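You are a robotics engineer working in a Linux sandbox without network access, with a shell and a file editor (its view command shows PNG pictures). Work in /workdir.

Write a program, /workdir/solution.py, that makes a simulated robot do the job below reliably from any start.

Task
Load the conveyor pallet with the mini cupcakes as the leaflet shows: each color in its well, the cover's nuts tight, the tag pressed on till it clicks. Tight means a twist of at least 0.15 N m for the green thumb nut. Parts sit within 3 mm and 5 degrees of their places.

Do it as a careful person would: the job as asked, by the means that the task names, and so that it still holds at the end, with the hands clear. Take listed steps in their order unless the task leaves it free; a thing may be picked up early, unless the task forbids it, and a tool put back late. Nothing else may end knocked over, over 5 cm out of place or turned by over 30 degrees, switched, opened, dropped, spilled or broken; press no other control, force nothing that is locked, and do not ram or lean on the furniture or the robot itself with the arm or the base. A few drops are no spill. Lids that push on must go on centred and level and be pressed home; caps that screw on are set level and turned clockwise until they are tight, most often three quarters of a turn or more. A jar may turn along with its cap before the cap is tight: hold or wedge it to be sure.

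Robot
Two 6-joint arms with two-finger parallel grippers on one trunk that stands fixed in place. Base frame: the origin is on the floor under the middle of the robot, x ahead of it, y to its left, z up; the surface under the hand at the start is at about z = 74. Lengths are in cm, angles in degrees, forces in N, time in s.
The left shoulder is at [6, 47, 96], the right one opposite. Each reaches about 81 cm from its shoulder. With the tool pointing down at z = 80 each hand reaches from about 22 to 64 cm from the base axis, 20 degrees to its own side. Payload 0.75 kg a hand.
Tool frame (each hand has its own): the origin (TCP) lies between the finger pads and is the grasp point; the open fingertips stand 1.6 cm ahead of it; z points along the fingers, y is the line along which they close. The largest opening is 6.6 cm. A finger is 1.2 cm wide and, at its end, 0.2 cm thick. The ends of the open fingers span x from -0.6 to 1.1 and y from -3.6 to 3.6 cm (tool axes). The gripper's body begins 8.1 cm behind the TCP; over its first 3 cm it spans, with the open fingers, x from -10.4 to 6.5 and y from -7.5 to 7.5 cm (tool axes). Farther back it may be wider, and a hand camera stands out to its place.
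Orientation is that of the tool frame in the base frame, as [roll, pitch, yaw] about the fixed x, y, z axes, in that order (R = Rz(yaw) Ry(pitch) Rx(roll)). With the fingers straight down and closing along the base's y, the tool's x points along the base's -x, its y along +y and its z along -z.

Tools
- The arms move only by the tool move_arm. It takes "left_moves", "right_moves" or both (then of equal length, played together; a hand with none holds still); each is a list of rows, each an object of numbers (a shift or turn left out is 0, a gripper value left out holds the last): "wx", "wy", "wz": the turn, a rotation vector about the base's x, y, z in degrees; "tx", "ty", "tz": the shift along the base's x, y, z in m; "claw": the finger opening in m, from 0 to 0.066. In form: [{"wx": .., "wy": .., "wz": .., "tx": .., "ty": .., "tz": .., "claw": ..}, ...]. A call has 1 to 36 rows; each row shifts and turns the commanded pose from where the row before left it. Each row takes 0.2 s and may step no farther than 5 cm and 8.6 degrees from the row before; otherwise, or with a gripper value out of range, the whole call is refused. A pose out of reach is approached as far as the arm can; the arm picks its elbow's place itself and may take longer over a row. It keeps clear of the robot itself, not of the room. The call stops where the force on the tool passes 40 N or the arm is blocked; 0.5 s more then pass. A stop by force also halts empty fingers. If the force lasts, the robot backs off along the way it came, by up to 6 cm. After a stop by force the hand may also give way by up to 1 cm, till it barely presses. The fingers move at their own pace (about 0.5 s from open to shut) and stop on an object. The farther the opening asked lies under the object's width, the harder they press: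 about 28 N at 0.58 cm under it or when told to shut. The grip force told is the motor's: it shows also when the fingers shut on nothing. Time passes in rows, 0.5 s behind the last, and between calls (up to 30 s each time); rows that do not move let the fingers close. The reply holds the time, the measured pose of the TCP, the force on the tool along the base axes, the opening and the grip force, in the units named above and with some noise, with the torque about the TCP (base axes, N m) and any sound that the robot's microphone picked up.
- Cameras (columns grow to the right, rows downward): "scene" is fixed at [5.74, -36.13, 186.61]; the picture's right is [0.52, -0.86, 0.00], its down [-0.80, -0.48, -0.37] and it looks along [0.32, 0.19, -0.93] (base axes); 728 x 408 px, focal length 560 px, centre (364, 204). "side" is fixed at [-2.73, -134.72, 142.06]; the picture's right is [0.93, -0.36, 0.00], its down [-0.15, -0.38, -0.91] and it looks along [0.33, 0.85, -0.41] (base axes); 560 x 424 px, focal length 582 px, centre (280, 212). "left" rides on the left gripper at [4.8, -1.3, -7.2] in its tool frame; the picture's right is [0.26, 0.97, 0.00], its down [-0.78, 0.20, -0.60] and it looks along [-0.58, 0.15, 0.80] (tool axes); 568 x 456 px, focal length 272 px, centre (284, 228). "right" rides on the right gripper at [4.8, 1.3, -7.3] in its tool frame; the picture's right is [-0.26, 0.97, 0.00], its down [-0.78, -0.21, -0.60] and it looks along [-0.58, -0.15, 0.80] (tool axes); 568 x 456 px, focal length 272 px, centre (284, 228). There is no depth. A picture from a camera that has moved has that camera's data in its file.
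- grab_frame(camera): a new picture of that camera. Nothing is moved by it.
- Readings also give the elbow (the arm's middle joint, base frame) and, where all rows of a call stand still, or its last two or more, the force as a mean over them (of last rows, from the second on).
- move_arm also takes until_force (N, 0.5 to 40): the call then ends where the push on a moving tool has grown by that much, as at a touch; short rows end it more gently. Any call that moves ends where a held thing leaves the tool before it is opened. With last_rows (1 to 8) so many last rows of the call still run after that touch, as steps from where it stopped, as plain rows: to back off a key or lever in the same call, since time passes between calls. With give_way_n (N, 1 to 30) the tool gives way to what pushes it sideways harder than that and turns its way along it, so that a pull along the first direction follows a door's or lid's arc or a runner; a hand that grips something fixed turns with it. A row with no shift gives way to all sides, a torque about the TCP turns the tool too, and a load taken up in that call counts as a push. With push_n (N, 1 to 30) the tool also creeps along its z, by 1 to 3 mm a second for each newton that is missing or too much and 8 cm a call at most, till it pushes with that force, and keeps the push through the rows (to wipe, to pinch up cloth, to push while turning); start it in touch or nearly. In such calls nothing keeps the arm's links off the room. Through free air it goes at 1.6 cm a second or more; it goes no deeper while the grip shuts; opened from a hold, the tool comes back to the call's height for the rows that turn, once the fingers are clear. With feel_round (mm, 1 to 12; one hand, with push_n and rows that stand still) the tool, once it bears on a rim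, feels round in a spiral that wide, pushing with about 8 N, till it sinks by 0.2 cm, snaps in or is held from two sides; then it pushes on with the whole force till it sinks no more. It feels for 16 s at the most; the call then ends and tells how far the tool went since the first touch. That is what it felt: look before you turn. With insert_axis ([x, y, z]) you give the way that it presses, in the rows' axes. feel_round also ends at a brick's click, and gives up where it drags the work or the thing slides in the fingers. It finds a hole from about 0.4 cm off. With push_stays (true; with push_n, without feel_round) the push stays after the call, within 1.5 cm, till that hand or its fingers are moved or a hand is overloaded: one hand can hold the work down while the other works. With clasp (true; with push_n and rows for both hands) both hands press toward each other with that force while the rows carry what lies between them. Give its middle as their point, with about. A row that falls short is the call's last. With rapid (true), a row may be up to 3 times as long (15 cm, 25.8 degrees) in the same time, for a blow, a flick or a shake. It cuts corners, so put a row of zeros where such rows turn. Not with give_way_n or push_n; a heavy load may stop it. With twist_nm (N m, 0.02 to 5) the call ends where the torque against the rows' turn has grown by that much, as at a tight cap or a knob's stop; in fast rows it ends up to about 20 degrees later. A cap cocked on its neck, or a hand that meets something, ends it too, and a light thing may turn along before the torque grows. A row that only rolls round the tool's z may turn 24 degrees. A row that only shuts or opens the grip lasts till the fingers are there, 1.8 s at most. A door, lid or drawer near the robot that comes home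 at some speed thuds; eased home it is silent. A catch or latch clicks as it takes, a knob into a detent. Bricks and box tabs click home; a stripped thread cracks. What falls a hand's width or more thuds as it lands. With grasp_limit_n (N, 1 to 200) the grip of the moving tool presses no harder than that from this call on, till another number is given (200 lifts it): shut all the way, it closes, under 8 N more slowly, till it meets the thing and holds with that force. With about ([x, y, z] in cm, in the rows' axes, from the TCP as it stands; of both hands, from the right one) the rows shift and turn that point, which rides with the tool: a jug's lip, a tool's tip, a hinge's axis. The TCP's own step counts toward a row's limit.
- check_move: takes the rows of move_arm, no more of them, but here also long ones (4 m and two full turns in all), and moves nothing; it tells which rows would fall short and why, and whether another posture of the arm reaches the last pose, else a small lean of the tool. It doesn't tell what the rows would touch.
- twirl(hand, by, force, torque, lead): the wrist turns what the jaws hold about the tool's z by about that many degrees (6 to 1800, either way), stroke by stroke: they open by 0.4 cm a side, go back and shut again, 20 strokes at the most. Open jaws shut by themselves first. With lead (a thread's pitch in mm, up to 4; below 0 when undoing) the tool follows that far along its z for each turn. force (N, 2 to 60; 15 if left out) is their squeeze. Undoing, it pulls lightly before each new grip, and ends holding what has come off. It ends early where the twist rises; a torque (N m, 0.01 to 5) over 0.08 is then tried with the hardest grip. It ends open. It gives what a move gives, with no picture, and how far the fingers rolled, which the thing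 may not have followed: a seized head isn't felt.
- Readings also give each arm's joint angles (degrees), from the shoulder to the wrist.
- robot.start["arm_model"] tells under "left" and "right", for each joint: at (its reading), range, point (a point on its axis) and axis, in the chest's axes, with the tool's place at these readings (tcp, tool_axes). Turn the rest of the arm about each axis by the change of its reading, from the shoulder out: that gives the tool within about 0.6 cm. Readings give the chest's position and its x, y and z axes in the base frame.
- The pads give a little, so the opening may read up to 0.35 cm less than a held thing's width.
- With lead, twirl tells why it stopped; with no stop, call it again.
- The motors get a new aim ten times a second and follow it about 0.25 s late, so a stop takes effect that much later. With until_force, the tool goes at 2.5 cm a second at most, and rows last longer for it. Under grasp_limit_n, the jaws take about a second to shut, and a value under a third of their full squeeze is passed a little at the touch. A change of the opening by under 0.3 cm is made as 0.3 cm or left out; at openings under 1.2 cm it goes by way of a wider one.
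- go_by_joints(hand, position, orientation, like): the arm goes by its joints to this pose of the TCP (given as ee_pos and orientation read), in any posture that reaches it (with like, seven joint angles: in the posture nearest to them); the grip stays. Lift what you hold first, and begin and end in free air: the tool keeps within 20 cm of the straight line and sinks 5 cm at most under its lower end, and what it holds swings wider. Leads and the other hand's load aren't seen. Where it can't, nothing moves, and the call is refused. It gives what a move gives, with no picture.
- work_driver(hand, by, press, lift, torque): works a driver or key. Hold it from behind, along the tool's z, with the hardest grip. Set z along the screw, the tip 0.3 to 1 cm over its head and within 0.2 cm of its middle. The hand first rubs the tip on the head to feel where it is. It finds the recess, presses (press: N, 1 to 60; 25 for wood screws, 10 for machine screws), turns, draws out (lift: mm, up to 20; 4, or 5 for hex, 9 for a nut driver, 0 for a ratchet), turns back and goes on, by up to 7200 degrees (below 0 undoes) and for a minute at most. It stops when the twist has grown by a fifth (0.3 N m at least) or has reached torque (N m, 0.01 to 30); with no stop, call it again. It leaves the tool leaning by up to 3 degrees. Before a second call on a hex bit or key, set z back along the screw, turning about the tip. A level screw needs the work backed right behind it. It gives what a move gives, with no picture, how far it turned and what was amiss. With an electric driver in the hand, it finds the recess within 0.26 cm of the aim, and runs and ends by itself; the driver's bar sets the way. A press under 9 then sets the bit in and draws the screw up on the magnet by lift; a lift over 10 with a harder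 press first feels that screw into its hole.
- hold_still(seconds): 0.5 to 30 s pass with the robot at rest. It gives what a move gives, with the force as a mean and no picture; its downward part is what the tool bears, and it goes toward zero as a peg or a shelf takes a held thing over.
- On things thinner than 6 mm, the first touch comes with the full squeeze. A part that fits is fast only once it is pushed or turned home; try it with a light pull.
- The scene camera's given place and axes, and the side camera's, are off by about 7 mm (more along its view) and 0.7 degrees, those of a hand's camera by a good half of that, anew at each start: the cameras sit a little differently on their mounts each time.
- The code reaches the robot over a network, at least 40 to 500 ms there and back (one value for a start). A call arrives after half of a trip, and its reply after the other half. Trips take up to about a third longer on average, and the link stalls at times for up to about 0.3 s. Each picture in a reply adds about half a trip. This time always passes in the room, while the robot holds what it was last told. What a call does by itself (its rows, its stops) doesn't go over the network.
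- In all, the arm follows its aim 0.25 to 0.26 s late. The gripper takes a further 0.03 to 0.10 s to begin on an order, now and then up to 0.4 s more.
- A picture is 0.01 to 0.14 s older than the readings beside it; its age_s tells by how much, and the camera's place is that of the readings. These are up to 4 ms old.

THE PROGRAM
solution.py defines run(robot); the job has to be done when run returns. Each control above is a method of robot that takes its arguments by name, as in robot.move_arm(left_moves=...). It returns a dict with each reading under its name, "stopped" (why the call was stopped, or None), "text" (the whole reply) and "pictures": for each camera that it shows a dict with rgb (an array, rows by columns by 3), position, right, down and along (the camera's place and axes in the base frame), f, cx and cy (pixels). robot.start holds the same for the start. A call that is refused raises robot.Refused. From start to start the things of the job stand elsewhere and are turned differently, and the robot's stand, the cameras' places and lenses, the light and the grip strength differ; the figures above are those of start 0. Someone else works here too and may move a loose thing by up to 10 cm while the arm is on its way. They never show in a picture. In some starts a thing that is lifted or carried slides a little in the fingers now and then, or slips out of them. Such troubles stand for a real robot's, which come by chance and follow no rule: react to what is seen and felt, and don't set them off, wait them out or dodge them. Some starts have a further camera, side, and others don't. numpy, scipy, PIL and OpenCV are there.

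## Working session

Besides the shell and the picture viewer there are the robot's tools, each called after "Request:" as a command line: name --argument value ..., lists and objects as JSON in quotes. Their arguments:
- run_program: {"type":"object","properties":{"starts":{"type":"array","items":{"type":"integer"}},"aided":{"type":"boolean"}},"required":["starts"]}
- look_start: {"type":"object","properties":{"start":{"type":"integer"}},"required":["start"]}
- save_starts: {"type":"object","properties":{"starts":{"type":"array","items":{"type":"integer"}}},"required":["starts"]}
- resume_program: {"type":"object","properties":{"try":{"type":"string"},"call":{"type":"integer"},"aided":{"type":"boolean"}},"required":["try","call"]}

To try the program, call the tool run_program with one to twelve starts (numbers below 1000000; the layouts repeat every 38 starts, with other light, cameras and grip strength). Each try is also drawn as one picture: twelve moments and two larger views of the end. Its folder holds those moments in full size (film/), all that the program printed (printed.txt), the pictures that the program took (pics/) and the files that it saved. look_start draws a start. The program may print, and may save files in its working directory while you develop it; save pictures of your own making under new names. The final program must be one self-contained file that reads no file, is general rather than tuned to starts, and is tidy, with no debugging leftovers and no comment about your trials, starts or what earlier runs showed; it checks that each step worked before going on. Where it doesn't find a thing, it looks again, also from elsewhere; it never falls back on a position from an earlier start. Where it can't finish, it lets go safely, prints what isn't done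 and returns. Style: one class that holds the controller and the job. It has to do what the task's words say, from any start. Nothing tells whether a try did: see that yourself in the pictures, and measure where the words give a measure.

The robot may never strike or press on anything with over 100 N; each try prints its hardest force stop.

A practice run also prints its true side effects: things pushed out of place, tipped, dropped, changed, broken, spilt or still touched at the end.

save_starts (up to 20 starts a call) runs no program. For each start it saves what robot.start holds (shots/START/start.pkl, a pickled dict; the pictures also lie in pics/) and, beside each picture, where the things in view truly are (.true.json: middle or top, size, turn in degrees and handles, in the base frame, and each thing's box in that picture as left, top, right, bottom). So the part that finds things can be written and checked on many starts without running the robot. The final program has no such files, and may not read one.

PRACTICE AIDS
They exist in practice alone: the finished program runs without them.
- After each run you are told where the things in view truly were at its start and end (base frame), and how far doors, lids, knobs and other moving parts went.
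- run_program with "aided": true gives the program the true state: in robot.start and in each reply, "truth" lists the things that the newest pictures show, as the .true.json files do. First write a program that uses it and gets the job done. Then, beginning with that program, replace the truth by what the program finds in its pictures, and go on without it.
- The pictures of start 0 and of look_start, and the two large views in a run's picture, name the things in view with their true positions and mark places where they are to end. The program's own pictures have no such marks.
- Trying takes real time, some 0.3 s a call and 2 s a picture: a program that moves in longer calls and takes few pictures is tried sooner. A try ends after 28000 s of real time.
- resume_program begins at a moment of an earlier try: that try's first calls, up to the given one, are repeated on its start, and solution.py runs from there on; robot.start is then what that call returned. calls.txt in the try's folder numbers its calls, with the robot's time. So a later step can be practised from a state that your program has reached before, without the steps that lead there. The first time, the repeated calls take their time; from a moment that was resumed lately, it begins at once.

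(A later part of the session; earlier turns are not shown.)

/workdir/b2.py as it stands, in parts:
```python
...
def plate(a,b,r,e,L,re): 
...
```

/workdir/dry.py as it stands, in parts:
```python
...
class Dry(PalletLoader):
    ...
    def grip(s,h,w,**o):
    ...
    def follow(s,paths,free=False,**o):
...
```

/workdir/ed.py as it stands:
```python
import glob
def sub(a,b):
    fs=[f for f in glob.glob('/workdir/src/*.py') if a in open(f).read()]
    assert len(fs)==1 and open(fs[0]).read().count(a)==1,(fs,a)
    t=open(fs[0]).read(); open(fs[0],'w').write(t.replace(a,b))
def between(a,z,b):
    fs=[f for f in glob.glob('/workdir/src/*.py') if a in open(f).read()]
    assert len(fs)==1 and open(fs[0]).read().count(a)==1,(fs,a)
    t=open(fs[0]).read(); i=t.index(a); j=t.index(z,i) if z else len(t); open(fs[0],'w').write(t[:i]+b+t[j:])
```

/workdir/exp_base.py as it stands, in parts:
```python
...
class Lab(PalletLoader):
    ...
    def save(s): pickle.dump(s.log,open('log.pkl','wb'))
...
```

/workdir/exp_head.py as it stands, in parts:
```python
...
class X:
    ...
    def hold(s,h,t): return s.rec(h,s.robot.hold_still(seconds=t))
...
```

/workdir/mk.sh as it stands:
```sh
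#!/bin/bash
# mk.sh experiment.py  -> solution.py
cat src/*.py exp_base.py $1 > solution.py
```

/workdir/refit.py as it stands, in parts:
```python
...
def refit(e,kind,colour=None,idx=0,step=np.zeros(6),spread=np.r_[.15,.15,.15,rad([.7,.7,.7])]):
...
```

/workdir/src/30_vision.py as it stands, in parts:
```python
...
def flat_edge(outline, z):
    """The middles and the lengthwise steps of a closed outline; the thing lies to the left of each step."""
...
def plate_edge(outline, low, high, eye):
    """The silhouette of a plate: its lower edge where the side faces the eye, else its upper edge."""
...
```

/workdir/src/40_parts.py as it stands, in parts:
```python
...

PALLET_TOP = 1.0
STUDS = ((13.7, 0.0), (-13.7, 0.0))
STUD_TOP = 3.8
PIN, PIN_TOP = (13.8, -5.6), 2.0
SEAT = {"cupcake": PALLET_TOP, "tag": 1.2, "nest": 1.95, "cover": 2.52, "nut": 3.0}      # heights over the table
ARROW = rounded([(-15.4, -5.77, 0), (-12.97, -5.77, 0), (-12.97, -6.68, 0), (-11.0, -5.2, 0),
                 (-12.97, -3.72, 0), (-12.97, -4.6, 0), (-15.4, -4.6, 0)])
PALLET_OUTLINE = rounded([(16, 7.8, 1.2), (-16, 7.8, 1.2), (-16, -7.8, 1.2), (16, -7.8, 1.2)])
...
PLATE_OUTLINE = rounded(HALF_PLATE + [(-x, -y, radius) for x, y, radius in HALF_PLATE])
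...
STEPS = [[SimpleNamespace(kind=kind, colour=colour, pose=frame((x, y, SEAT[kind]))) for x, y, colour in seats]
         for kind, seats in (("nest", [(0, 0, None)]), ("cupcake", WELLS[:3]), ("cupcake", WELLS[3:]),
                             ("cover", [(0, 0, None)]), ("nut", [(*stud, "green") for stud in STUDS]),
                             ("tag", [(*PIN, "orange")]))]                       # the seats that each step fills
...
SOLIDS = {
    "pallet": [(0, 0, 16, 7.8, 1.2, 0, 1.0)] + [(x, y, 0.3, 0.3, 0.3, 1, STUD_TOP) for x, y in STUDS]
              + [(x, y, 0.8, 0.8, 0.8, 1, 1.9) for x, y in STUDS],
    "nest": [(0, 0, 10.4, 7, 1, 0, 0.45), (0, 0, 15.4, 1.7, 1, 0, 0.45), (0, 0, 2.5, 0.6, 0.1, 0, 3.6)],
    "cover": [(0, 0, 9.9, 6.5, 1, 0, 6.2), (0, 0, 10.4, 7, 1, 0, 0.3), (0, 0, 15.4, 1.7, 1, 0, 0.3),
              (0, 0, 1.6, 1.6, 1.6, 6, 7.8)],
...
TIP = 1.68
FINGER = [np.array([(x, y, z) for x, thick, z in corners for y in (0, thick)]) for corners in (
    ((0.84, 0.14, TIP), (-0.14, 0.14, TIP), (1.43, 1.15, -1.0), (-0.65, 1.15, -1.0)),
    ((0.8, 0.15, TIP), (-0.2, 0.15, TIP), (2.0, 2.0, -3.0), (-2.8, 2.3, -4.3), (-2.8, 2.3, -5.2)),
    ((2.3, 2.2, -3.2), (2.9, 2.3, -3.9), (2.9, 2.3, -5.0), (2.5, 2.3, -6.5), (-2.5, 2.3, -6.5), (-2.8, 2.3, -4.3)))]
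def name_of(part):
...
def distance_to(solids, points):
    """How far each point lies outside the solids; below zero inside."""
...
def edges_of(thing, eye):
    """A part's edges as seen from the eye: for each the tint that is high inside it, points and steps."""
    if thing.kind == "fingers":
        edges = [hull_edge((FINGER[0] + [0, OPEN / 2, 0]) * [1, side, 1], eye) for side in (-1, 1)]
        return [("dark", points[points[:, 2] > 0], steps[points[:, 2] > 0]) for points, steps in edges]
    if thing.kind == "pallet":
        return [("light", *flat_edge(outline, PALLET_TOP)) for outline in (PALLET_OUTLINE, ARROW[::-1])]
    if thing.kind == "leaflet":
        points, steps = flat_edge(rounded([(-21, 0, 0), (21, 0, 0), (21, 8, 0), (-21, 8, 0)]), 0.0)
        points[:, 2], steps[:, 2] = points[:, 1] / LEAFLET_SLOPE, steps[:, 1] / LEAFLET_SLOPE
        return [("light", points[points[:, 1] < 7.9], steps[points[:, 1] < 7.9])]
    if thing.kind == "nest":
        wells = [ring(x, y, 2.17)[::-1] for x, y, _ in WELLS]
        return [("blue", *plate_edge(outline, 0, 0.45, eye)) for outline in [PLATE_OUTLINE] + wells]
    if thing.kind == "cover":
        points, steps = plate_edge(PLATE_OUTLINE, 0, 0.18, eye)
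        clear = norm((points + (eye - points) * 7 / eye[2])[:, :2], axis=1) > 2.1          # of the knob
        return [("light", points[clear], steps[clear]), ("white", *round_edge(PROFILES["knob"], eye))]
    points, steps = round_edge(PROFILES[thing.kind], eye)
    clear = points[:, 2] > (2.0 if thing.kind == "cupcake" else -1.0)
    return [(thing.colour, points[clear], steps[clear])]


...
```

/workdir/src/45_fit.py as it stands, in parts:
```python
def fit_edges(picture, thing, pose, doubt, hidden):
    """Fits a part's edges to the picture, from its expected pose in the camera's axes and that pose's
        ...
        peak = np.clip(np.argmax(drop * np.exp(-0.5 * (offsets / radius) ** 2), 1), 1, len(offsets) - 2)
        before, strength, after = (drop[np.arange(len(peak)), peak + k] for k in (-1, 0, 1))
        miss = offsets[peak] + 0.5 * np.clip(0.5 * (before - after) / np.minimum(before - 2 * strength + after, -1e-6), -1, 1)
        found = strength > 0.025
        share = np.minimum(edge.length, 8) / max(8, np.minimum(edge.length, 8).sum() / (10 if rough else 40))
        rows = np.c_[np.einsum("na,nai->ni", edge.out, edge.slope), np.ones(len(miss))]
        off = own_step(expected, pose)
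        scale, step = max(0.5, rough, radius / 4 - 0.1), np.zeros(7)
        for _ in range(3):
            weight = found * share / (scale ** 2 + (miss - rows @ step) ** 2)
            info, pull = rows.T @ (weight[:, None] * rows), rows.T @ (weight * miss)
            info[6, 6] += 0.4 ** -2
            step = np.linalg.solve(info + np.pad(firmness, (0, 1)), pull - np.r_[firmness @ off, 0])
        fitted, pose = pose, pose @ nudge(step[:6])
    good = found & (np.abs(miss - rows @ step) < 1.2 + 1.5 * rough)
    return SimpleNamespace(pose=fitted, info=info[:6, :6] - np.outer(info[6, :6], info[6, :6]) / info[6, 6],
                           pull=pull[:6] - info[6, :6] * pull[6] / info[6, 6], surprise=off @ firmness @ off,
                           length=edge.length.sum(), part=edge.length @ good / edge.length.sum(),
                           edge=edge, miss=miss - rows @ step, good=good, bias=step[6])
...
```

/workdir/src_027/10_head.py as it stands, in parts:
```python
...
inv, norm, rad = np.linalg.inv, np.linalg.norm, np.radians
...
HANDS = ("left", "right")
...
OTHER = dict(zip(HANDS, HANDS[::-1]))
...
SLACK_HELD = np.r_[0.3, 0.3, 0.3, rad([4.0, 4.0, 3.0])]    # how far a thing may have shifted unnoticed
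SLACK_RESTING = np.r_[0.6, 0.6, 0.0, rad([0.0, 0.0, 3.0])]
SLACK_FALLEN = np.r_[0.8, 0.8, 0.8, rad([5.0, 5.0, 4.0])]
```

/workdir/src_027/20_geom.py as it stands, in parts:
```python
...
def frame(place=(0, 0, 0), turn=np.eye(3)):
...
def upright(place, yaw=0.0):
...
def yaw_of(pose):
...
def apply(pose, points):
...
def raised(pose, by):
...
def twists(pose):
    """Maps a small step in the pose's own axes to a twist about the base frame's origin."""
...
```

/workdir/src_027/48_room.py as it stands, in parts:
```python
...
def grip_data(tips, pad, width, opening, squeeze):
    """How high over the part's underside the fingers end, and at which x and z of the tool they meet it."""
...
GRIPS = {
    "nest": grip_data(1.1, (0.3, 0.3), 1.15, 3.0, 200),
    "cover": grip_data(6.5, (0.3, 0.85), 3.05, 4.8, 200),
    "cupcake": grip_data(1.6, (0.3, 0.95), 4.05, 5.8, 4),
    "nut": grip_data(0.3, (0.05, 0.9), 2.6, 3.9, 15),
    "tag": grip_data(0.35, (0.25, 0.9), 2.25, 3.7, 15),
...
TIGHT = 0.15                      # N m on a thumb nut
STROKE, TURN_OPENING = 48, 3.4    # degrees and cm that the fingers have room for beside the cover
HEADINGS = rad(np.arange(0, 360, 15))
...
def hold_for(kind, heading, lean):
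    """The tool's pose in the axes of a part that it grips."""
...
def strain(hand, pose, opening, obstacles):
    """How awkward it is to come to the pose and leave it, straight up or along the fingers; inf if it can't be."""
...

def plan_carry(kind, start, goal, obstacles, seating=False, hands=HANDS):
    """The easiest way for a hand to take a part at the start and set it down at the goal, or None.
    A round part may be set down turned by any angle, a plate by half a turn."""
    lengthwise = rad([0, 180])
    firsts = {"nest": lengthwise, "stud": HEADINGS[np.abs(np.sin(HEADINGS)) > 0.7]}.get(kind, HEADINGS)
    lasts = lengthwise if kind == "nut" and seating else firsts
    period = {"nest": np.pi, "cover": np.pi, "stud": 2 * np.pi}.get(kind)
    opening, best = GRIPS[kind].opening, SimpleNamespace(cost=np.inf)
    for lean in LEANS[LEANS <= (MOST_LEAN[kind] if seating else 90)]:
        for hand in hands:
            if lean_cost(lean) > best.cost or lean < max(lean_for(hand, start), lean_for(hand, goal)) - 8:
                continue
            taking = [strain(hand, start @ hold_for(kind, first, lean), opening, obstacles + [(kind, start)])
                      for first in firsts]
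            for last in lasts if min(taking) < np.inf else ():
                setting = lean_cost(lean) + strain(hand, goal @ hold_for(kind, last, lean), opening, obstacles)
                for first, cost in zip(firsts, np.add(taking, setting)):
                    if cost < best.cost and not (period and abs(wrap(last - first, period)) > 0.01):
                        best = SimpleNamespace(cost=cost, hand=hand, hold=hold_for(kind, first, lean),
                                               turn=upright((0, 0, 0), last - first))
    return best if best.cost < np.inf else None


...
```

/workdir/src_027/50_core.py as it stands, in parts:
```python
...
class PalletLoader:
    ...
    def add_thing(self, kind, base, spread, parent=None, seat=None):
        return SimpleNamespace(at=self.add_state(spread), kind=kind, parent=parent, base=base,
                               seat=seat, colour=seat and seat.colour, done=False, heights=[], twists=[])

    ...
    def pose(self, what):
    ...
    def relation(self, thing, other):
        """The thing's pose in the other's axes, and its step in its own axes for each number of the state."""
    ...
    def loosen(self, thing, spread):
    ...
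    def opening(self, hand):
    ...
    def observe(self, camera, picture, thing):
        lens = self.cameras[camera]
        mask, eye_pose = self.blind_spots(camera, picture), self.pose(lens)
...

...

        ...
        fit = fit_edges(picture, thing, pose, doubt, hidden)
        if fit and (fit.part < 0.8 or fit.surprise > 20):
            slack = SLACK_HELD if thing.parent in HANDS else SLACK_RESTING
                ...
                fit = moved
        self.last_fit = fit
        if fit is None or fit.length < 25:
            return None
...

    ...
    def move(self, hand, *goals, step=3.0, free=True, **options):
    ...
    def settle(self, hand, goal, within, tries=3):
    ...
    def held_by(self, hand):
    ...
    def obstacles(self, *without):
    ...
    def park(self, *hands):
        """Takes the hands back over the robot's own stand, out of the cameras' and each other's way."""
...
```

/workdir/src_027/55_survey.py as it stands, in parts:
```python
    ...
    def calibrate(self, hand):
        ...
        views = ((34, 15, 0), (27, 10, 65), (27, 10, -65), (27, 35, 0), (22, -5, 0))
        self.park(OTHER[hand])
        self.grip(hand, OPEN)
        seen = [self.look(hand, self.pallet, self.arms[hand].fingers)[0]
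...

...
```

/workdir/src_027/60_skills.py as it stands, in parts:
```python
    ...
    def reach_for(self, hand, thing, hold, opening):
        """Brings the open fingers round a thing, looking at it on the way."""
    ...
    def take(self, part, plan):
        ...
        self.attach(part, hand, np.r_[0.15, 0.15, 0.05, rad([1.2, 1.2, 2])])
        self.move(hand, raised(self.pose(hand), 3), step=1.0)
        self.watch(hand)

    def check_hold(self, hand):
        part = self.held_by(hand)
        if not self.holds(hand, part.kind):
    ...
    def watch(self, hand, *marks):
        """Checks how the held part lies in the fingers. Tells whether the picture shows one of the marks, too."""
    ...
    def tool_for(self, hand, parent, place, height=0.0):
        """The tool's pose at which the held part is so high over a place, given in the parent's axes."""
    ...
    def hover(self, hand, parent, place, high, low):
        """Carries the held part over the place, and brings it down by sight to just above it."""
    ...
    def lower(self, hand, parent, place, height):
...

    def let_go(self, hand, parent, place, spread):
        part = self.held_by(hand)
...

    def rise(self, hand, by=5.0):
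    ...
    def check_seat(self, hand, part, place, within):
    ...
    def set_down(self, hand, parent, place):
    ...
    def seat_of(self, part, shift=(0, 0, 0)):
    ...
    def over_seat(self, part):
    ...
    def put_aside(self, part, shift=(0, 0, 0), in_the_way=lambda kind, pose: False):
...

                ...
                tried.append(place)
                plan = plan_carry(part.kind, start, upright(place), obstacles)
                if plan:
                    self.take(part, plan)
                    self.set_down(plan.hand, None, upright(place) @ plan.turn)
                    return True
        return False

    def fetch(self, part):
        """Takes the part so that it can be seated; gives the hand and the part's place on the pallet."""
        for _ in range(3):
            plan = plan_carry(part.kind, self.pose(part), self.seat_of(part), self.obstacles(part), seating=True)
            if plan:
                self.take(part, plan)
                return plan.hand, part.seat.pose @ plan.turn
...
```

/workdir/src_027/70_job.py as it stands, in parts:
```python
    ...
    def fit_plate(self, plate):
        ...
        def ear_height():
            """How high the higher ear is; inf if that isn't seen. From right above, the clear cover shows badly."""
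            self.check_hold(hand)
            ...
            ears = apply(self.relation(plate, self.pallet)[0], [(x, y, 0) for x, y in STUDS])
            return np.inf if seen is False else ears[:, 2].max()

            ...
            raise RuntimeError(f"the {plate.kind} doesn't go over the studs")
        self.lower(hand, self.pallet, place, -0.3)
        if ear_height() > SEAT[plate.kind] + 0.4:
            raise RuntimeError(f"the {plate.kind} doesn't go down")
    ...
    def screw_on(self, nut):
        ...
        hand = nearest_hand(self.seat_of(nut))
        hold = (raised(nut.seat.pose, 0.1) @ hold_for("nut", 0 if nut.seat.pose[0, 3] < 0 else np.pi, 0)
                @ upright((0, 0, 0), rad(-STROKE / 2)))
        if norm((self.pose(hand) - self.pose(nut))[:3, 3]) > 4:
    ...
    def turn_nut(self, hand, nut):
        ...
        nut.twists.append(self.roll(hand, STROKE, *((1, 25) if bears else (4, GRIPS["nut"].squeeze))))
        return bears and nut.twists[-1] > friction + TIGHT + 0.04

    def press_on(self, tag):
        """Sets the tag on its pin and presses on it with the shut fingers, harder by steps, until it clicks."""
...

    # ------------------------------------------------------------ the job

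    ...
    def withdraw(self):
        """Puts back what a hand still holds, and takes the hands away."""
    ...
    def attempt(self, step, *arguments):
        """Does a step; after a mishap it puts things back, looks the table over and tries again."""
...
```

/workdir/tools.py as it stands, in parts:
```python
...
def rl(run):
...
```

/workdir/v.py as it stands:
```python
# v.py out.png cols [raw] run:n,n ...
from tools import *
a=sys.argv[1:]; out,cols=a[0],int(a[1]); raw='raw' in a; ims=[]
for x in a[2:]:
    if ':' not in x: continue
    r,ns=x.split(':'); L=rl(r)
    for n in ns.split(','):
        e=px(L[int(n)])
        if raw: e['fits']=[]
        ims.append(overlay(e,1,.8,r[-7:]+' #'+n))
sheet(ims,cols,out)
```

```bash
cd /workdir && cat > t.py <<'E'
from refit import *
for r,n,k,c in (('027_start1',37,'nest',None),('027_start5',30,'cupcake','pink'),('027_start5',104,'cupcake','brown'),('027_start5',110,'cupcake','brown')):
    e=rl(r)[n]
    ts=[t for t in e['things'] if t[0]==k and t[1]==c]; idx=int(np.argmin([norm((t[2]-e['tools'][e['cam']])[:3,3]) for t in ts]))
    for sp in (np.r_[.08,.08,.08,rad([1,1,1])],SLACK_HELD,np.r_[.3,.3,.8,rad([4,4,3])],np.r_[.3,.3,1.2,rad([4,4,3])]):
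        f=refit(e,k,c,idx,spread=sp); print(r,n,sp[:3],'p%.2f l%d s%.0f'%(f.part,f.length,f.surprise),f.off*[1,1,1,57,57,57])
E
python3 t.py
```

```text
027_start1 37 [0.08 0.08 0.08] p0.29 l1079 s60 [ 0.06 -0.28 -0.29 -4.9   2.63 -1.67]
027_start1 37 [0.3 0.3 0.3] p0.94 l1117 s36 [ 0.09 -0.01 -1.81 -0.23  0.36 -0.37]
027_start1 37 [0.3 0.3 0.8] p0.95 l1116 s5 [ 0.09 -0.01 -1.82 -0.22  0.27 -0.37]
027_start1 37 [0.3 0.3 1.2] p0.95 l1125 s2 [ 0.09 -0.01 -1.82 -0.2   0.23 -0.38]
027_start5 30 [0.08 0.08 0.08] p0.27 l183 s1 [-0.04  0.03 -0.05 -0.13 -0.33  0.  ]
027_start5 30 [0.3 0.3 0.3] p0.90 l183 s6 [ 0.16  0.04 -0.69  1.84  1.68  0.12]
027_start5 30 [0.3 0.3 0.8] p0.97 l174 s2 [ 0.26  0.04 -0.81  2.02  2.53  0.01]
027_start5 30 [0.3 0.3 1.2] p0.99 l185 s2 [ 0.23  0.05 -0.8   2.04  2.48 -0.09]
027_start5 104 [0.08 0.08 0.08] p0.77 l176 s0 [-0.01  0.02 -0.03 -0.18 -0.02 -0.01]
027_start5 104 [0.3 0.3 0.3] p1.00 l171 s1 [-0.07  0.2  -0.23 -2.16 -0.78  0.05]
027_start5 104 [0.3 0.3 0.8] p1.00 l169 s1 [-0.09  0.23 -0.27 -2.37 -0.96  0.09]
027_start5 104 [0.3 0.3 1.2] p1.00 l169 s1 [-0.09  0.23 -0.27 -2.4  -0.98  0.09]
027_start5 110 [0.08 0.08 0.08] p0.94 l189 s1 [-0.02  0.05 -0.01 -0.37 -0.17  0.  ]
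027_start5 110 [0.3 0.3 0.3] p1.00 l179 s1 [-0.09  0.14 -0.14 -1.32 -0.68  0.08]
027_start5 110 [0.3 0.3 0.8] p1.00 l179 s1 [-0.1   0.15 -0.15 -1.38 -0.78  0.1 ]
027_start5 110 [0.3 0.3 1.2] p1.00 l179 s1 [-0.1   0.15 -0.15 -1.39 -0.79  0.1 ]
```

```bash
cd /workdir && for s in 0 1 2 4 6 8 9 11 12 24; do echo "start $s"; awk '/== press_on/{c++} c==1' runs/027_start$s/log.txt | grep -E "watch.* tag|check_seat.* tag|lower<" | tail -n +4 | head -4 | sed -E 's/orange tag//; s/ +/ /g' | cut -c1-170; done
```

```text
start 0
t1316 lower<press_on<fill right [ 38.17 -19.09 77.41] err [-0.1 -0.1 -0.47] [-0.2 0.4 -0. ] F [-3.5, -2.6, 5.8] w 2.27 
 #169 watch right ok p1.00 l118 s3 true [38.7, -19.2, 76.9] tilt 7 off [-0.43 -0.04 -0.23] rel [0.49 0.01 2.08] tl 0.3
 #170 check_seat right ok p1.00 l179 s2 true [38.6, -19.3, 76.2] tilt 0 off [-0.42 -0.07 -0.24] rel [13.83 -5.6 1.05] tl 0.5
start 1
t1306 lower<press_on<fill right [ 33.23 -20.96 77.47] err [-0.08 -0.04 -0.07] [0.2 0.1 0.4] F [-0.1, 0.8, 0.3] w 2.24 
 #179 watch right ok p1.00 l121 s2 true [33.5, -21.0, 76.3] tilt 5 off [-0.18 0.05 -0.2 ] rel [ 0.5 -0.02 2.28] tl 0.2
 #180 check_seat right ok p1.00 l191 s1 true [33.4, -21.1, 76.2] tilt 0 off [-0.14 0.09 -0.23] rel [13.83 -5.61 1.09] tl 0.2
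start 2
t1202 lower<set_down<put_aside right [30.74 -7.51 76.3 ] err [0.11 0.09 0.03] [-0.1 -0. -0.1] F [-0.2, 0.5, 0.6] w 2.26 
 #160 watch left ok p1.00 l133 s0 true [30.4, -7.6, 77.8] tilt 0 off [-0.02 -0.08 -0.09] rel [ 0.6 -0.02 2.19] tl 1.8
 #161 watch left ok p1.00 l133 s0 true [54.2, 10.8, 80.4] tilt 2 off [ 0.04 -0.08 -0.22] rel [ 0.59 -0.02 2.21] tl 0.6
 #162 watch left ok p1.00 l133 s0 true [54.3, 10.8, 77.5] tilt 1 off [-0.02 -0.12 -0.2 ] rel [ 0.58 -0.02 2.2 ] tl 0.6
start 4
t1303 lower<set_down<put_aside right [ 52.85 -21.59 76.34] err [0.24 0.07 0.1 ] [ 0.3 -0.4 0.2] F [-0.7, -0.2, -0.6] w 2.26 
 #179 watch right ok p1.00 l124 s1 true [51.9, -21.8, 77.7] tilt 1 off [ 0.63 0.13 -0.1 ] rel [ 0.28 -0.02 2.14] tl 0.5
 #180 watch right ok p1.00 l123 s1 true [33.6, -14.3, 80.8] tilt 1 off [ 0.54 0.05 -0.23] rel [ 0.25 -0.02 2.19] tl 0.2
 #181 watch right ok p1.00 l124 s2 true [33.8, -14.3, 77.4] tilt 1 off [ 0.46 0.05 -0.11] rel [ 0.25 -0. 2.12] tl 0.4
start 6
t1365 lower<press_on<fill right [ 36.94 -16.05 77.31] err [ 0.03 0.04 -0.02] [-0.1 0. 0.1] F [-0.4, -0.3, -0.6] w 2.29 
 #186 watch right ok p0.87 l111 s0 true [36.4, -16.7, 76.3] tilt 0 off [ 0.53 0.63 -0.17] rel [ 0.21 -0.01 2.09] tl 0.1
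 #187 check_seat right ok p1.00 l193 s1 true [36.4, -16.6, 76.2] tilt 0 off [ 0.54 0.56 -0.18] rel [13.81 -5.63 1.11] tl 0.2
 #191 check_seat right ok p1.00 l180 s3 true [36.4, -16.6, 76.1] tilt 0 off [ 0.54 0.57 -0.13] rel [13.8 -5.62 1.05] tl 0.4
start 8
t2166 lower<press_on<fill right [ 37.58 -16.7 77.46] err [ 0.01 -0.03 -0.06] [-0.1 0.2 -0.1] F [-1.2, -1.1, -2.0] w 2.33 
 #247 watch right ok p1.00 l131 s1 true [38.3, -16.9, 76.4] tilt 1 off [-0.73 0.2 -0.23] rel [ 0.51 -0.02 2.2 ] tl 0.5
 #248 check_seat right ok p1.00 l189 s2 true [38.3, -16.8, 76.2] tilt 0 off [-0.66 0.11 -0.2 ] rel [13.76 -5.54 1.08] tl 0.7
start 9
start 11
t1417 lower<press_on<fill right [ 34.96 -11.43 77.55] err [-0.05 -0.07 -0.61] [-0.3 0.1 0.1] F [-1.8, -3.5, 6.2] w 2.28 
 #173 watch right ok p0.91 l131 s1 true [35.0, -11.6, 76.8] tilt 5 off [-0.03 0.23 -0.06] rel [0.2 0.06 2.3 ] tl 0.6
 #174 check_seat right ok p0.99 l182 s2 true [34.9, -11.7, 76.2] tilt 0 off [-0.03 0.32 -0.22] rel [13.79 -5.65 1.05] tl 0.4
start 12
t1225 lower<press_on<fill right [ 38.64 -17.06 77.3 ] err [-0.06 -0.05 -0.63] [-0.2 0.2 0.1] F [-1.4, -1.3, 9.9] w 2.31 
 #179 watch right ok p0.94 l113 s1 true [38.4, -17.6, 76.9] tilt 4 off [ 0.27 0.41 -0.17] rel [0.36 0.03 2.07] tl 0.4
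 #180 check_seat right ok p1.00 l184 s2 true [38.3, -17.6, 76.2] tilt 0 off [ 0.29 0.39 -0.25] rel [13.82 -5.66 1.06] tl 0.6
 #184 check_seat right ok p1.00 l175 s1 true [38.3, -17.6, 76.1] tilt 0 off [ 0.31 0.39 -0.2 ] rel [13.81 -5.63 1.01] tl 0.5
start 24
t1463 lower<press_on<fill right [ 39.67 -17.66 77.36] err [0.07 0.04 0.02] [ 0.2 -0.2 0.1] F [-2.4, -3.0, -1.0] w 2.31 
 #171 watch right ok p0.94 l102 s2 true [39.6, -18.1, 76.2] tilt 0 off [-0.02 0.28 -0.1 ] rel [0.34 0.01 2.13] tl 0.3
 #172 check_seat right ok p0.97 l176 s1 true [39.6, -18.1, 76.2] tilt 0 off [ 0.03 0.3 -0.17] rel [13.82 -5.64 1.1 ] tl 0.4
 #176 check_seat right ok p1.00 l164 s1 true [39.6, -18.1, 76.1] tilt 0 off [ 0.04 0.32 -0.14] rel [13.81 -5.62 1.03] tl 0.7
```

```bash
cd /workdir && python3 - <<'E'
from ed import *
# heights
sub('PALLET_TOP = 1.0','PALLET_TOP = 1.2')
sub('''SEAT = {"cupcake": PALLET_TOP, "tag": 1.2, "nest": 1.95, "cover": 2.52, "nut": 3.0}''','''SEAT = {"cupcake": PALLET_TOP, "tag": PALLET_TOP, "nest": 2.0, "cover": 2.6, "nut": 3.0}''')
sub('''return [("light", *flat_edge(outline, PALLET_TOP)) for outline in (PALLET_OUTLINE, ARROW[::-1])]''','''return [("light", *flat_edge(PALLET_OUTLINE, PALLET_TOP - 0.05)), ("light", *flat_edge(ARROW[::-1], PALLET_TOP))]''')
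sub('''[(0, 0, 16, 7.8, 1.2, 0, 1.0)] + [(x, y, 0.3, 0.3, 0.3, 1, STUD_TOP) for x, y in STUDS]
              + [(x, y, 0.8, 0.8, 0.8, 1, 1.9) for x, y in STUDS],''','''[(0, 0, 16, 7.8, 1.2, 0, PALLET_TOP - 0.05)] + [(x, y, 0.3, 0.3, 0.3, 1, STUD_TOP) for x, y in STUDS]
              + [(x, y, 0.8, 0.8, 0.8, 1, SEAT["nest"]) for x, y in STUDS],''')
sub('plate_edge(outline, 0, 0.45, eye)','plate_edge(outline, 0, 0.55, eye)')
sub('plate_edge(PLATE_OUTLINE, 0, 0.18, eye)','plate_edge(PLATE_OUTLINE, 0, 0.25, eye)')
sub('''"nest": [(0, 0, 10.4, 7, 1, 0, 0.45), (0, 0, 15.4, 1.7, 1, 0, 0.45),''','''"nest": [(0, 0, 10.4, 7, 1, 0, 0.55), (0, 0, 15.4, 1.7, 1, 0, 0.55),''')
# slack levels
sub('''SLACK_RESTING =''','''SLACK_SLID = np.r_[0.3, 0.3, 1.0, rad([4.0, 4.0, 3.0])]
SLACK_RESTING =''')
between('''        if fit and (fit.part < 0.8 or fit.surprise > 20):''','''        self.last_fit''','''        for slack in (SLACK_HELD, SLACK_SLID) if thing.parent in HANDS else (SLACK_RESTING,):
            if fit is None or fit.part > 0.8 and fit.surprise < 20:
                break
            moved = fit_edges(picture, thing, pose, doubt + np.diag(slack ** 2), hidden)
            if moved and moved.part > max(0.7, fit.part + (0.1 if fit.surprise < 20 else -0.02)) and moved.surprise < 20:
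                self.loosen(thing, slack)
                fit = moved
                break
''')
# variety
sub('''done=False, heights=[], twists=[])''','''done=False, tried=[], heights=[], twists=[])''')
sub('''def plan_carry(kind, start, goal, obstacles, seating=False, hands=HANDS):
    """The easiest way for a hand to take a part at the start and set it down at the goal, or None.
    A round part may be set down turned by any angle, a plate by half a turn."""''','''def plan_carry(kind, start, goal, obstacles, seating=False, hands=HANDS, tried=()):
    """The easiest way for a hand to take a part at the start and set it down at the goal, or None.
    A round part may be set down turned by any angle, a plate by half a turn. It shuns headings tried in vain."""''')
sub('''            taking = [strain(hand, start @ hold_for(kind, first, lean), opening, obstacles + [(kind, start)])
                      for first in firsts]''','''            taking = [strain(hand, start @ hold_for(kind, first, lean), opening, obstacles + [(kind, start)])
                      + 0.8 * sum(max(0, np.cos(yaw_of(start) + first - heading)) ** 4 for heading in tried)
                      for first in firsts]''')
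sub('''        self.park(OTHER[hand])
        self.reach_for(hand, part, plan.hold, GRIPS[part.kind].opening)''','''        part.tried.append(yaw_of(self.pose(part) @ plan.hold) + np.pi)
        self.park(OTHER[hand])
        self.reach_for(hand, part, plan.hold, GRIPS[part.kind].opening)''')
sub('''        self.move(hand, raised(self.pose(hand), 3), step=1.0)
        self.watch(hand)
''','''        self.move(hand, raised(self.pose(hand), 3), step=1.0)
        self.watch(hand)
        if self.relation(part, hand)[0][2, 3] > inv(plan.hold)[2, 3] + 0.6:
            raise RuntimeError(f"the {name_of(part)} has slid down in the fingers")
''')
sub('''plan = plan_carry(part.kind, start, upright(place), obstacles)''','''plan = plan_carry(part.kind, start, upright(place), obstacles, tried=part.tried)''')
sub('''                    self.set_down(plan.hand, None, upright(place) @ plan.turn)
''','''                    self.set_down(plan.hand, None, upright(place) @ plan.turn)
                    part.tried.clear()
''')
sub('''            plan = plan_carry(part.kind, self.pose(part), self.seat_of(part), self.obstacles(part), seating=True)
            if plan:
                self.take''','''            plan = plan_carry(part.kind, self.pose(part), self.seat_of(part), self.obstacles(part), True, tried=part.tried)
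            if plan:
                self.take''')
# shared wiggle
sub('''    def let_go(self, hand, parent, place, spread):''','''    def wiggle_on(self, hand, place, top, twist, height):
        """Lowers the held part in a small spiral till its holes find the studs, whose tops are so high over its place.
        height() looks how high the part is. What the hand drifts as it presses is allowed for in the next try."""
        part, aim = self.held_by(hand), place
        spiral = [upright((radius * np.cos(k * np.pi / 4), radius * np.sin(k * np.pi / 4), top - 0.2 - 0.021 * k),
                          twist * radius * np.sin(k * np.pi / 2.7))
                  for k in range(22) for radius in [0.16 * min(1, k / 6, (21 - k) / 4)]]
        for _ in range(3):
            self.settle(hand, self.tool_for(hand, self.pallet, place, top + 0.35), 0.07, 4)
            height()
            self.move(hand, *(self.tool_for(hand, self.pallet, aim @ step) for step in spiral), step=0.5, free=False)
            if height() < top - 0.35:
                return
            drift = (self.relation(part, self.pallet)[0] - place)[:3, 3] * (1, 1, 0)
            aim = frame(-np.clip(0.6 * drift, -0.15, 0.15)) @ aim
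        raise RuntimeError(f"the {name_of(part)} doesn't go on")

    def let_go(self, hand, parent, place, spread):''')
between('''        for _ in range(3):
            self.settle(hand, self.tool_for(hand, self.pallet, place, top + 0.35), 0.07, 4)
            ear_height()''','''        self.lower(hand, self.pallet, place, -0.3)''','''        self.wiggle_on(hand, place, top, rad(3), ear_height)
''')
sub('''            return np.inf if seen is False else ears[:, 2].max()''','''            return np.inf if seen is False else ears[:, 2].max() - SEAT[plate.kind]''')
sub('''"""How high the higher ear is; inf''','''"""How high the higher ear is over its seat; inf''')
sub('''        if ear_height() > SEAT[plate.kind] + 0.4:''','''        if ear_height() > 0.45:''')
sub('''self.lower(hand, self.pallet, place, -0.3)''','''self.lower(hand, self.pallet, place, -0.25)''')
# nut
sub('''"nut": grip_data(0.3, (0.05, 0.9), 2.6, 3.9, 15),''','''"nut": grip_data(0.35, (0.3, 0.9), 2.6, 3.9, 15),''')
sub('''        hold = (raised(nut.seat.pose, 0.1) @ hold_for("nut", 0 if nut.seat.pose[0, 3] < 0 else np.pi, 0)
                @ upright((0, 0, 0), rad(-STROKE / 2)))''','''        hold = nut.seat.pose @ hold_for("nut", 0 if nut.seat.pose[0, 3] < 0 else np.pi, 0) @ upright((0, 0, 0), rad(-STROKE / 2))''')
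sub('''        return bears and nut.twists[-1] > friction + TIGHT + 0.04''','''        return bears and nut.twists[-1] > friction + TIGHT + 0.06 and self.opening(hand) > GRIPS["nut"].width - 0.25''')
# tag
between('''    def press_on(self, tag):''','''    # ------------------------------------------------------------ the job''','''    def set_on_pin(self, tag):
        hand, place = self.fetch(tag)
        top = PIN_TOP - SEAT["tag"]

        def height():
            self.watch(hand, self.pallet)
            return self.relation(tag, self.pallet)[0][2, 3] - SEAT["tag"]

        self.hover(hand, self.pallet, place, 4.5, top + 0.4)
        self.wiggle_on(hand, place, top, 0.0, height)
        self.let_go(hand, self.pallet, raised(place, 0.1), np.r_[0.1, 0.1, 0.2, rad([2, 2, 0])])
        self.rise(hand, 4)
        self.check_seat(hand, tag, tag.seat.pose, 0.5)

    def press_on(self, tag):
        """Sets the tag on its pin and presses on it with the shut fingers, harder by steps, until it clicks."""
        if not self.over_seat(tag):
            self.set_on_pin(tag)
        plan = plan_carry("tag", self.seat_of(tag), self.seat_of(tag), self.obstacles(tag), seating=True)
        if plan is None:
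            raise RuntimeError("no hand reaches the tag")
        hand, tips = plan.hand, inv(self.relation(tag, self.pallet)[0]) @ tag.seat.pose @ frame(turn=plan.hold[:3, :3])
        toe = 0.8 if plan.hold[2, 0] < -0.05 else 0.35          # leaning fingers touch with their corner
        self.park(OTHER[hand])
        self.clicked = False
        for aside in (0.0, -0.25, 0.25):
            self.reach_for(hand, tag, raised(tips, 2.3) @ frame((-toe - aside, 0, -TIP)), 0.0)
            self.move(hand, raised(self.pose(hand), -0.45), step=0.3, free=False)
            self.push_down(hand)
            self.rise(hand)
            if self.clicked:
                break
        else:
            raise RuntimeError("the tag hasn't clicked")
        self.grip(hand, GRIPS["tag"].opening)
        self.check_seat(hand, tag, tag.seat.pose, 0.35)

    def push_down(self, hand):
        try:
            for push in range(14, 100, 7):
                self.arms[hand].push = push
                reply = self.follow({hand: [self.pose(hand)]})
                if self.clicked or norm(reply[hand + "_ft_force"]) > 35:
                    break
        finally:
            self.arms[hand].push = 0.0

''')
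E
cat > e8.py <<'E'


def run(robot):
    s=Lab(robot)
    try:
        if s.attempt(s.get_ready):
            all(s.attempt(s.fill,step) for step in STEPS for _ in step if step[0].kind!='cupcake')
        s.withdraw()
        print([name_of(p) for p in s.load if not p.done and p.kind!='cupcake'])
    finally: s.save()
E
sed -n 1,60p dry.py | cut -c1-200; ./mk.sh e8.py; python3 -c "import solution"; python3 dry.py 0 8
```

```text
"""kinematic dry run of the planner"""
from d1 import *
from lib0 import load
import time,traceback
class Rob:
    class Refused(Exception): pass
class Dry(PalletLoader):
    def __init__(s,n,L=None):
        r=Rob(); r.start=load(n); super().__init__(r); s.reply=dict(r.start); s.ev=[]; s.L=L or layout(n); s.ims=[]; s.n=n; s.worst=9; s.tw=0; s.dist=0
        if not any(k=='leaflet' for k,c,p in s.L):
            P=[p for k,c,p in s.L if k=='pallet'][0]; far=max([P[0,3]+13]+[p[0,3]+4 for k,c,p in s.L if c and abs(p[1,3]-P[1,3])<24])
            s.L.append(('leaflet',None,pickle.load(open('leaflets.pkl','rb'))[n]))
    def search(s,c,parts,on_pallet=False):
        L=list(s.L)
        for p in parts:
            if p.base is None:
                i=next(i for i,e in enumerate(L) if e[0]==p.kind and e[1]==p.colour); p.base=L.pop(i)[2]
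        return []
    def look(s,c,*t): return [True]*len(t)
    def resume_control(s,h): pass
    def holds(s,h,k): return True
    def grip(s,h,w,**o):
        t=o and min(s.things,key=lambda t:norm((s.pose(t)-s.pose(h))[:2,3])); s.reply[h+'_grip_width']=GRIPS[t.kind].width if t and t.kind in GRIPS else w
    def follow(s,paths,free=False,**o):
        for h,ps in paths.items():
            for p in ps:
                j=np.degrees(inverse(h,p))
                if norm(wrist_of(p)-SHOULDER[h])>60.3 or abs(j[5])>172 or j[4]<5 or j[4]>125 or abs(j[3])>110: s.ev.append('UNREACH %s %s'%(h,j.round())); break
            if len(paths)==1:
                held=s.held_by(h); g=gaps(ps,hand_points(s.opening(h)),[o for o in s.obstacles() if norm((o[1]-ps[-1])[:2,3])>1.5 and norm((o[1]-ps[0])[:2,3])>1.5 and not(o[0]=='pallet' and s.opening(
                if g<0: s.ev.append('HIT %s %.1f %s'%(h,g,[f.name for f in traceback.extract_stack()[-4:-1]]))
            s.arms[h].joints=inverse(h,ps[-1]); s.arms[h].parked=False
            if s.arms[h].push>15: s.clicked=True
        o=[apply(s.pose(h),hand_points(4)) for h in HANDS]; d=norm(o[0][:,None]-o[1],axis=2).min()
        if d<4: s.ev.append('HANDS %.1f'%d)
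        return s.reply
    def roll(s,h,d,n,q):
        nut=min(s.things,key=lambda t:norm((s.pose(t)-s.pose(h))[:2,3])); nut.base[2,3]=max(3,nut.base[2,3]-.053); return .4 if nut.base[2,3]<3.01 else .1
    def take(s,p,plan):
        s.ev.append('%s%s:%s%d(%.1f)'%((p.colour or p.kind)[:2],'' if s.fin else '*',plan.hand[0].upper(),round(np.degrees(np.arccos(-plan.hold[2,2]))),plan.cost)); super().take(p,plan)
    fin=True
    def put_aside(s,*a):
        s.fin=False; r=super().put_aside(*a); s.fin=True; return r
    def snap(s): s.ims.append(draw([(t.kind,t.colour,s.pose(t)) for t in s.things],str(s.n)))
    def slide(s,sh,ho):
        s.ev.append('SLIDE%s%s'%(sh[:2],[int(round(np.degrees(np.arccos(-p[2,2])))) for p in ho.values()])); super().slide(sh,ho); s.snap()
if __name__=='__main__':
    ims=[]
    for n in map(int,sys.argv[1:] or range(38)):
        t0=time.time(); d=Dry(n)
        import io,contextlib; f=io.StringIO()
        with contextlib.redirect_stdout(f): d.work()
        print(n,'%.0fs'%(time.time()-t0),' '.join(d.ev),'' if f.getvalue()=='The pallet is loaded.\n' else '\n    '+f.getvalue().replace('\n',' | ')[:300],flush=True); ims+=d.ims[:1]
    if ims: sheet(ims,5,'v/dry%s.png'%(sys.argv[1:] or [''])[0])
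0 14s gr*:L0(4.6) SLIDE[-3.  9.][12, 0] ne:R0(1.0) pi:R18(4.3) wh:R6(3.6) br:R0(2.5) wh:L0(2.5) br:R0(3.6) pi:R0(2.5) co:L18(3.1) gr:R0(4.4) gr*:L30(6.1) gr:L0(3.6) or:R6(3.9) 
8 18s br*:L0(0.7) br*:R0(0.7) wh*:R0(0.7) SLIDE[-9.   1.5][6, 0] ne:R0(1.0) pi:R18(3.5) wh:R6(3.6) br:R0(2.5) br:L6(2.9) wh:L0(2.5) pi:R0(2.5) co:L12(2.3) gr:L0(3.6) gr:R0(4.0) or:R18(4.4) 
```

```bash
cd /workdir && cat > t.py <<'E'
from tools import *
def dense(piece):
    w=np.random.default_rng(0).dirichlet(np.ones(len(piece))*.05,4000); return np.vstack([piece,w@piece])
for padx in (0.05,0.2,0.3):
  for tips in (0.35,0.55):
    GRIPS['nut'].pad[0]=padx; GRIPS['nut'].tips=tips
    out=[]
    for op in (2.6,3.4):
      for a in (0,18,24):
        T=frame((-13.7,0,3.0))@hold_for('nut',0,0)@upright((0,0,0),rad(a))
        P=np.vstack([apply(T,(dense(p)+[0,op/2,0])*[1,s,1]) for p in FINGER for s in(-1,1)])
        out.append(distance_to(SOLIDS['cover'][:1],P-[0,0,2.6]).min())
    print(padx,tips,np.array(out))
E
python3 t.py; python3 v.py v/a.png 3 raw 027_start8:200,201,230
```

```text
0.05 0.35 [ 1.08  0.22  0.04  1.08  0.12 -0.06]
0.05 0.55 [ 1.16  0.32  0.13  1.16  0.22 -0.01]
0.2 0.35 [ 0.94  0.09 -0.05  0.94  0.01 -0.17]
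0.2 0.55 [ 1.03  0.2   0.    1.03  0.1  -0.09]
0.3 0.35 [ 0.85  0.04 -0.12  0.85 -0.05 -0.22]
0.3 0.55 [ 0.93  0.12 -0.03  0.93  0.   -0.16]
```

View /workdir/v/a.png

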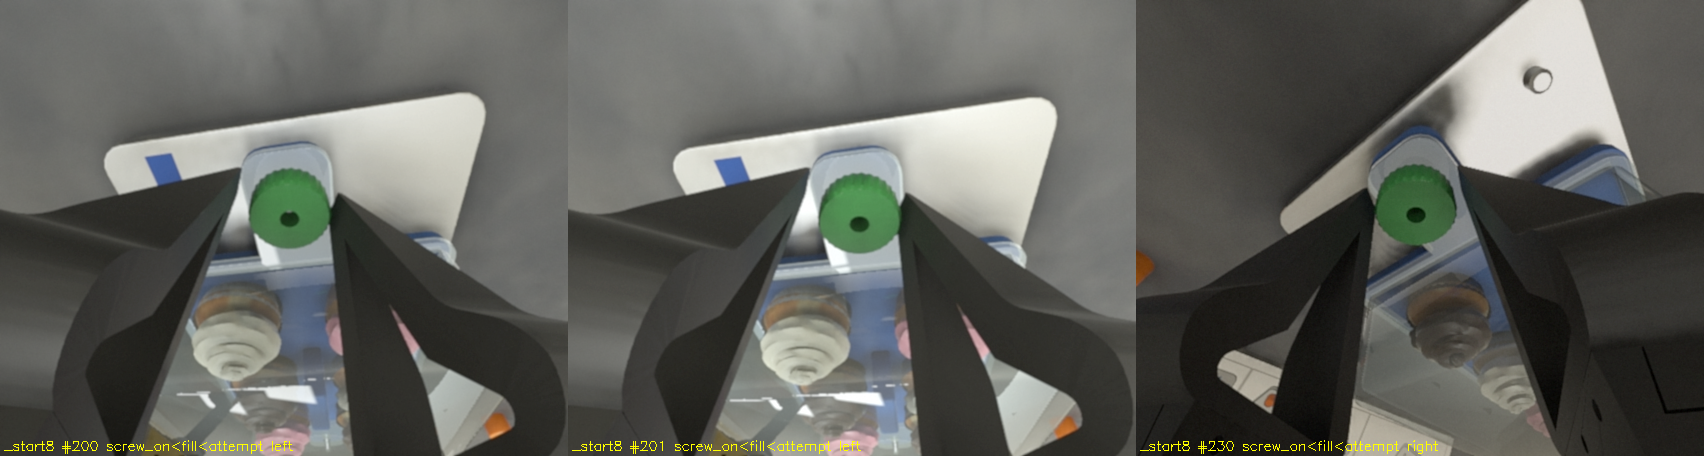

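```bash
cd /workdir && python3 - <<'E'
from ed import *
sub('''        hold = nut.seat.pose @ hold_for("nut", 0 if nut.seat.pose[0, 3] < 0 else np.pi, 0) @ upright((0, 0, 0), rad(-STROKE / 2))''','''        inward = 0 if nut.seat.pose[0, 3] < 0 else np.pi
        hold = nut.seat.pose @ hold_for("nut", inward, TURN_LEAN) @ upright((0, 0, 0), rad(-STROKE / 2))''')
sub('''STROKE, TURN_OPENING = 48, 3.4    # degrees and cm that the fingers have room for beside the cover''','''STROKE, TURN_LEAN, TURN_OPENING = 48, 4, 3.4      # degrees, degrees and cm that leave the fingers room beside the cover''')
sub('''"nut": grip_data(0.35, (0.3, 0.9)''','''"nut": grip_data(0.4, (0.3, 0.9)''')
E
./mk.sh e8.py; python3 -c "import solution"
```

```text
(no output)
```

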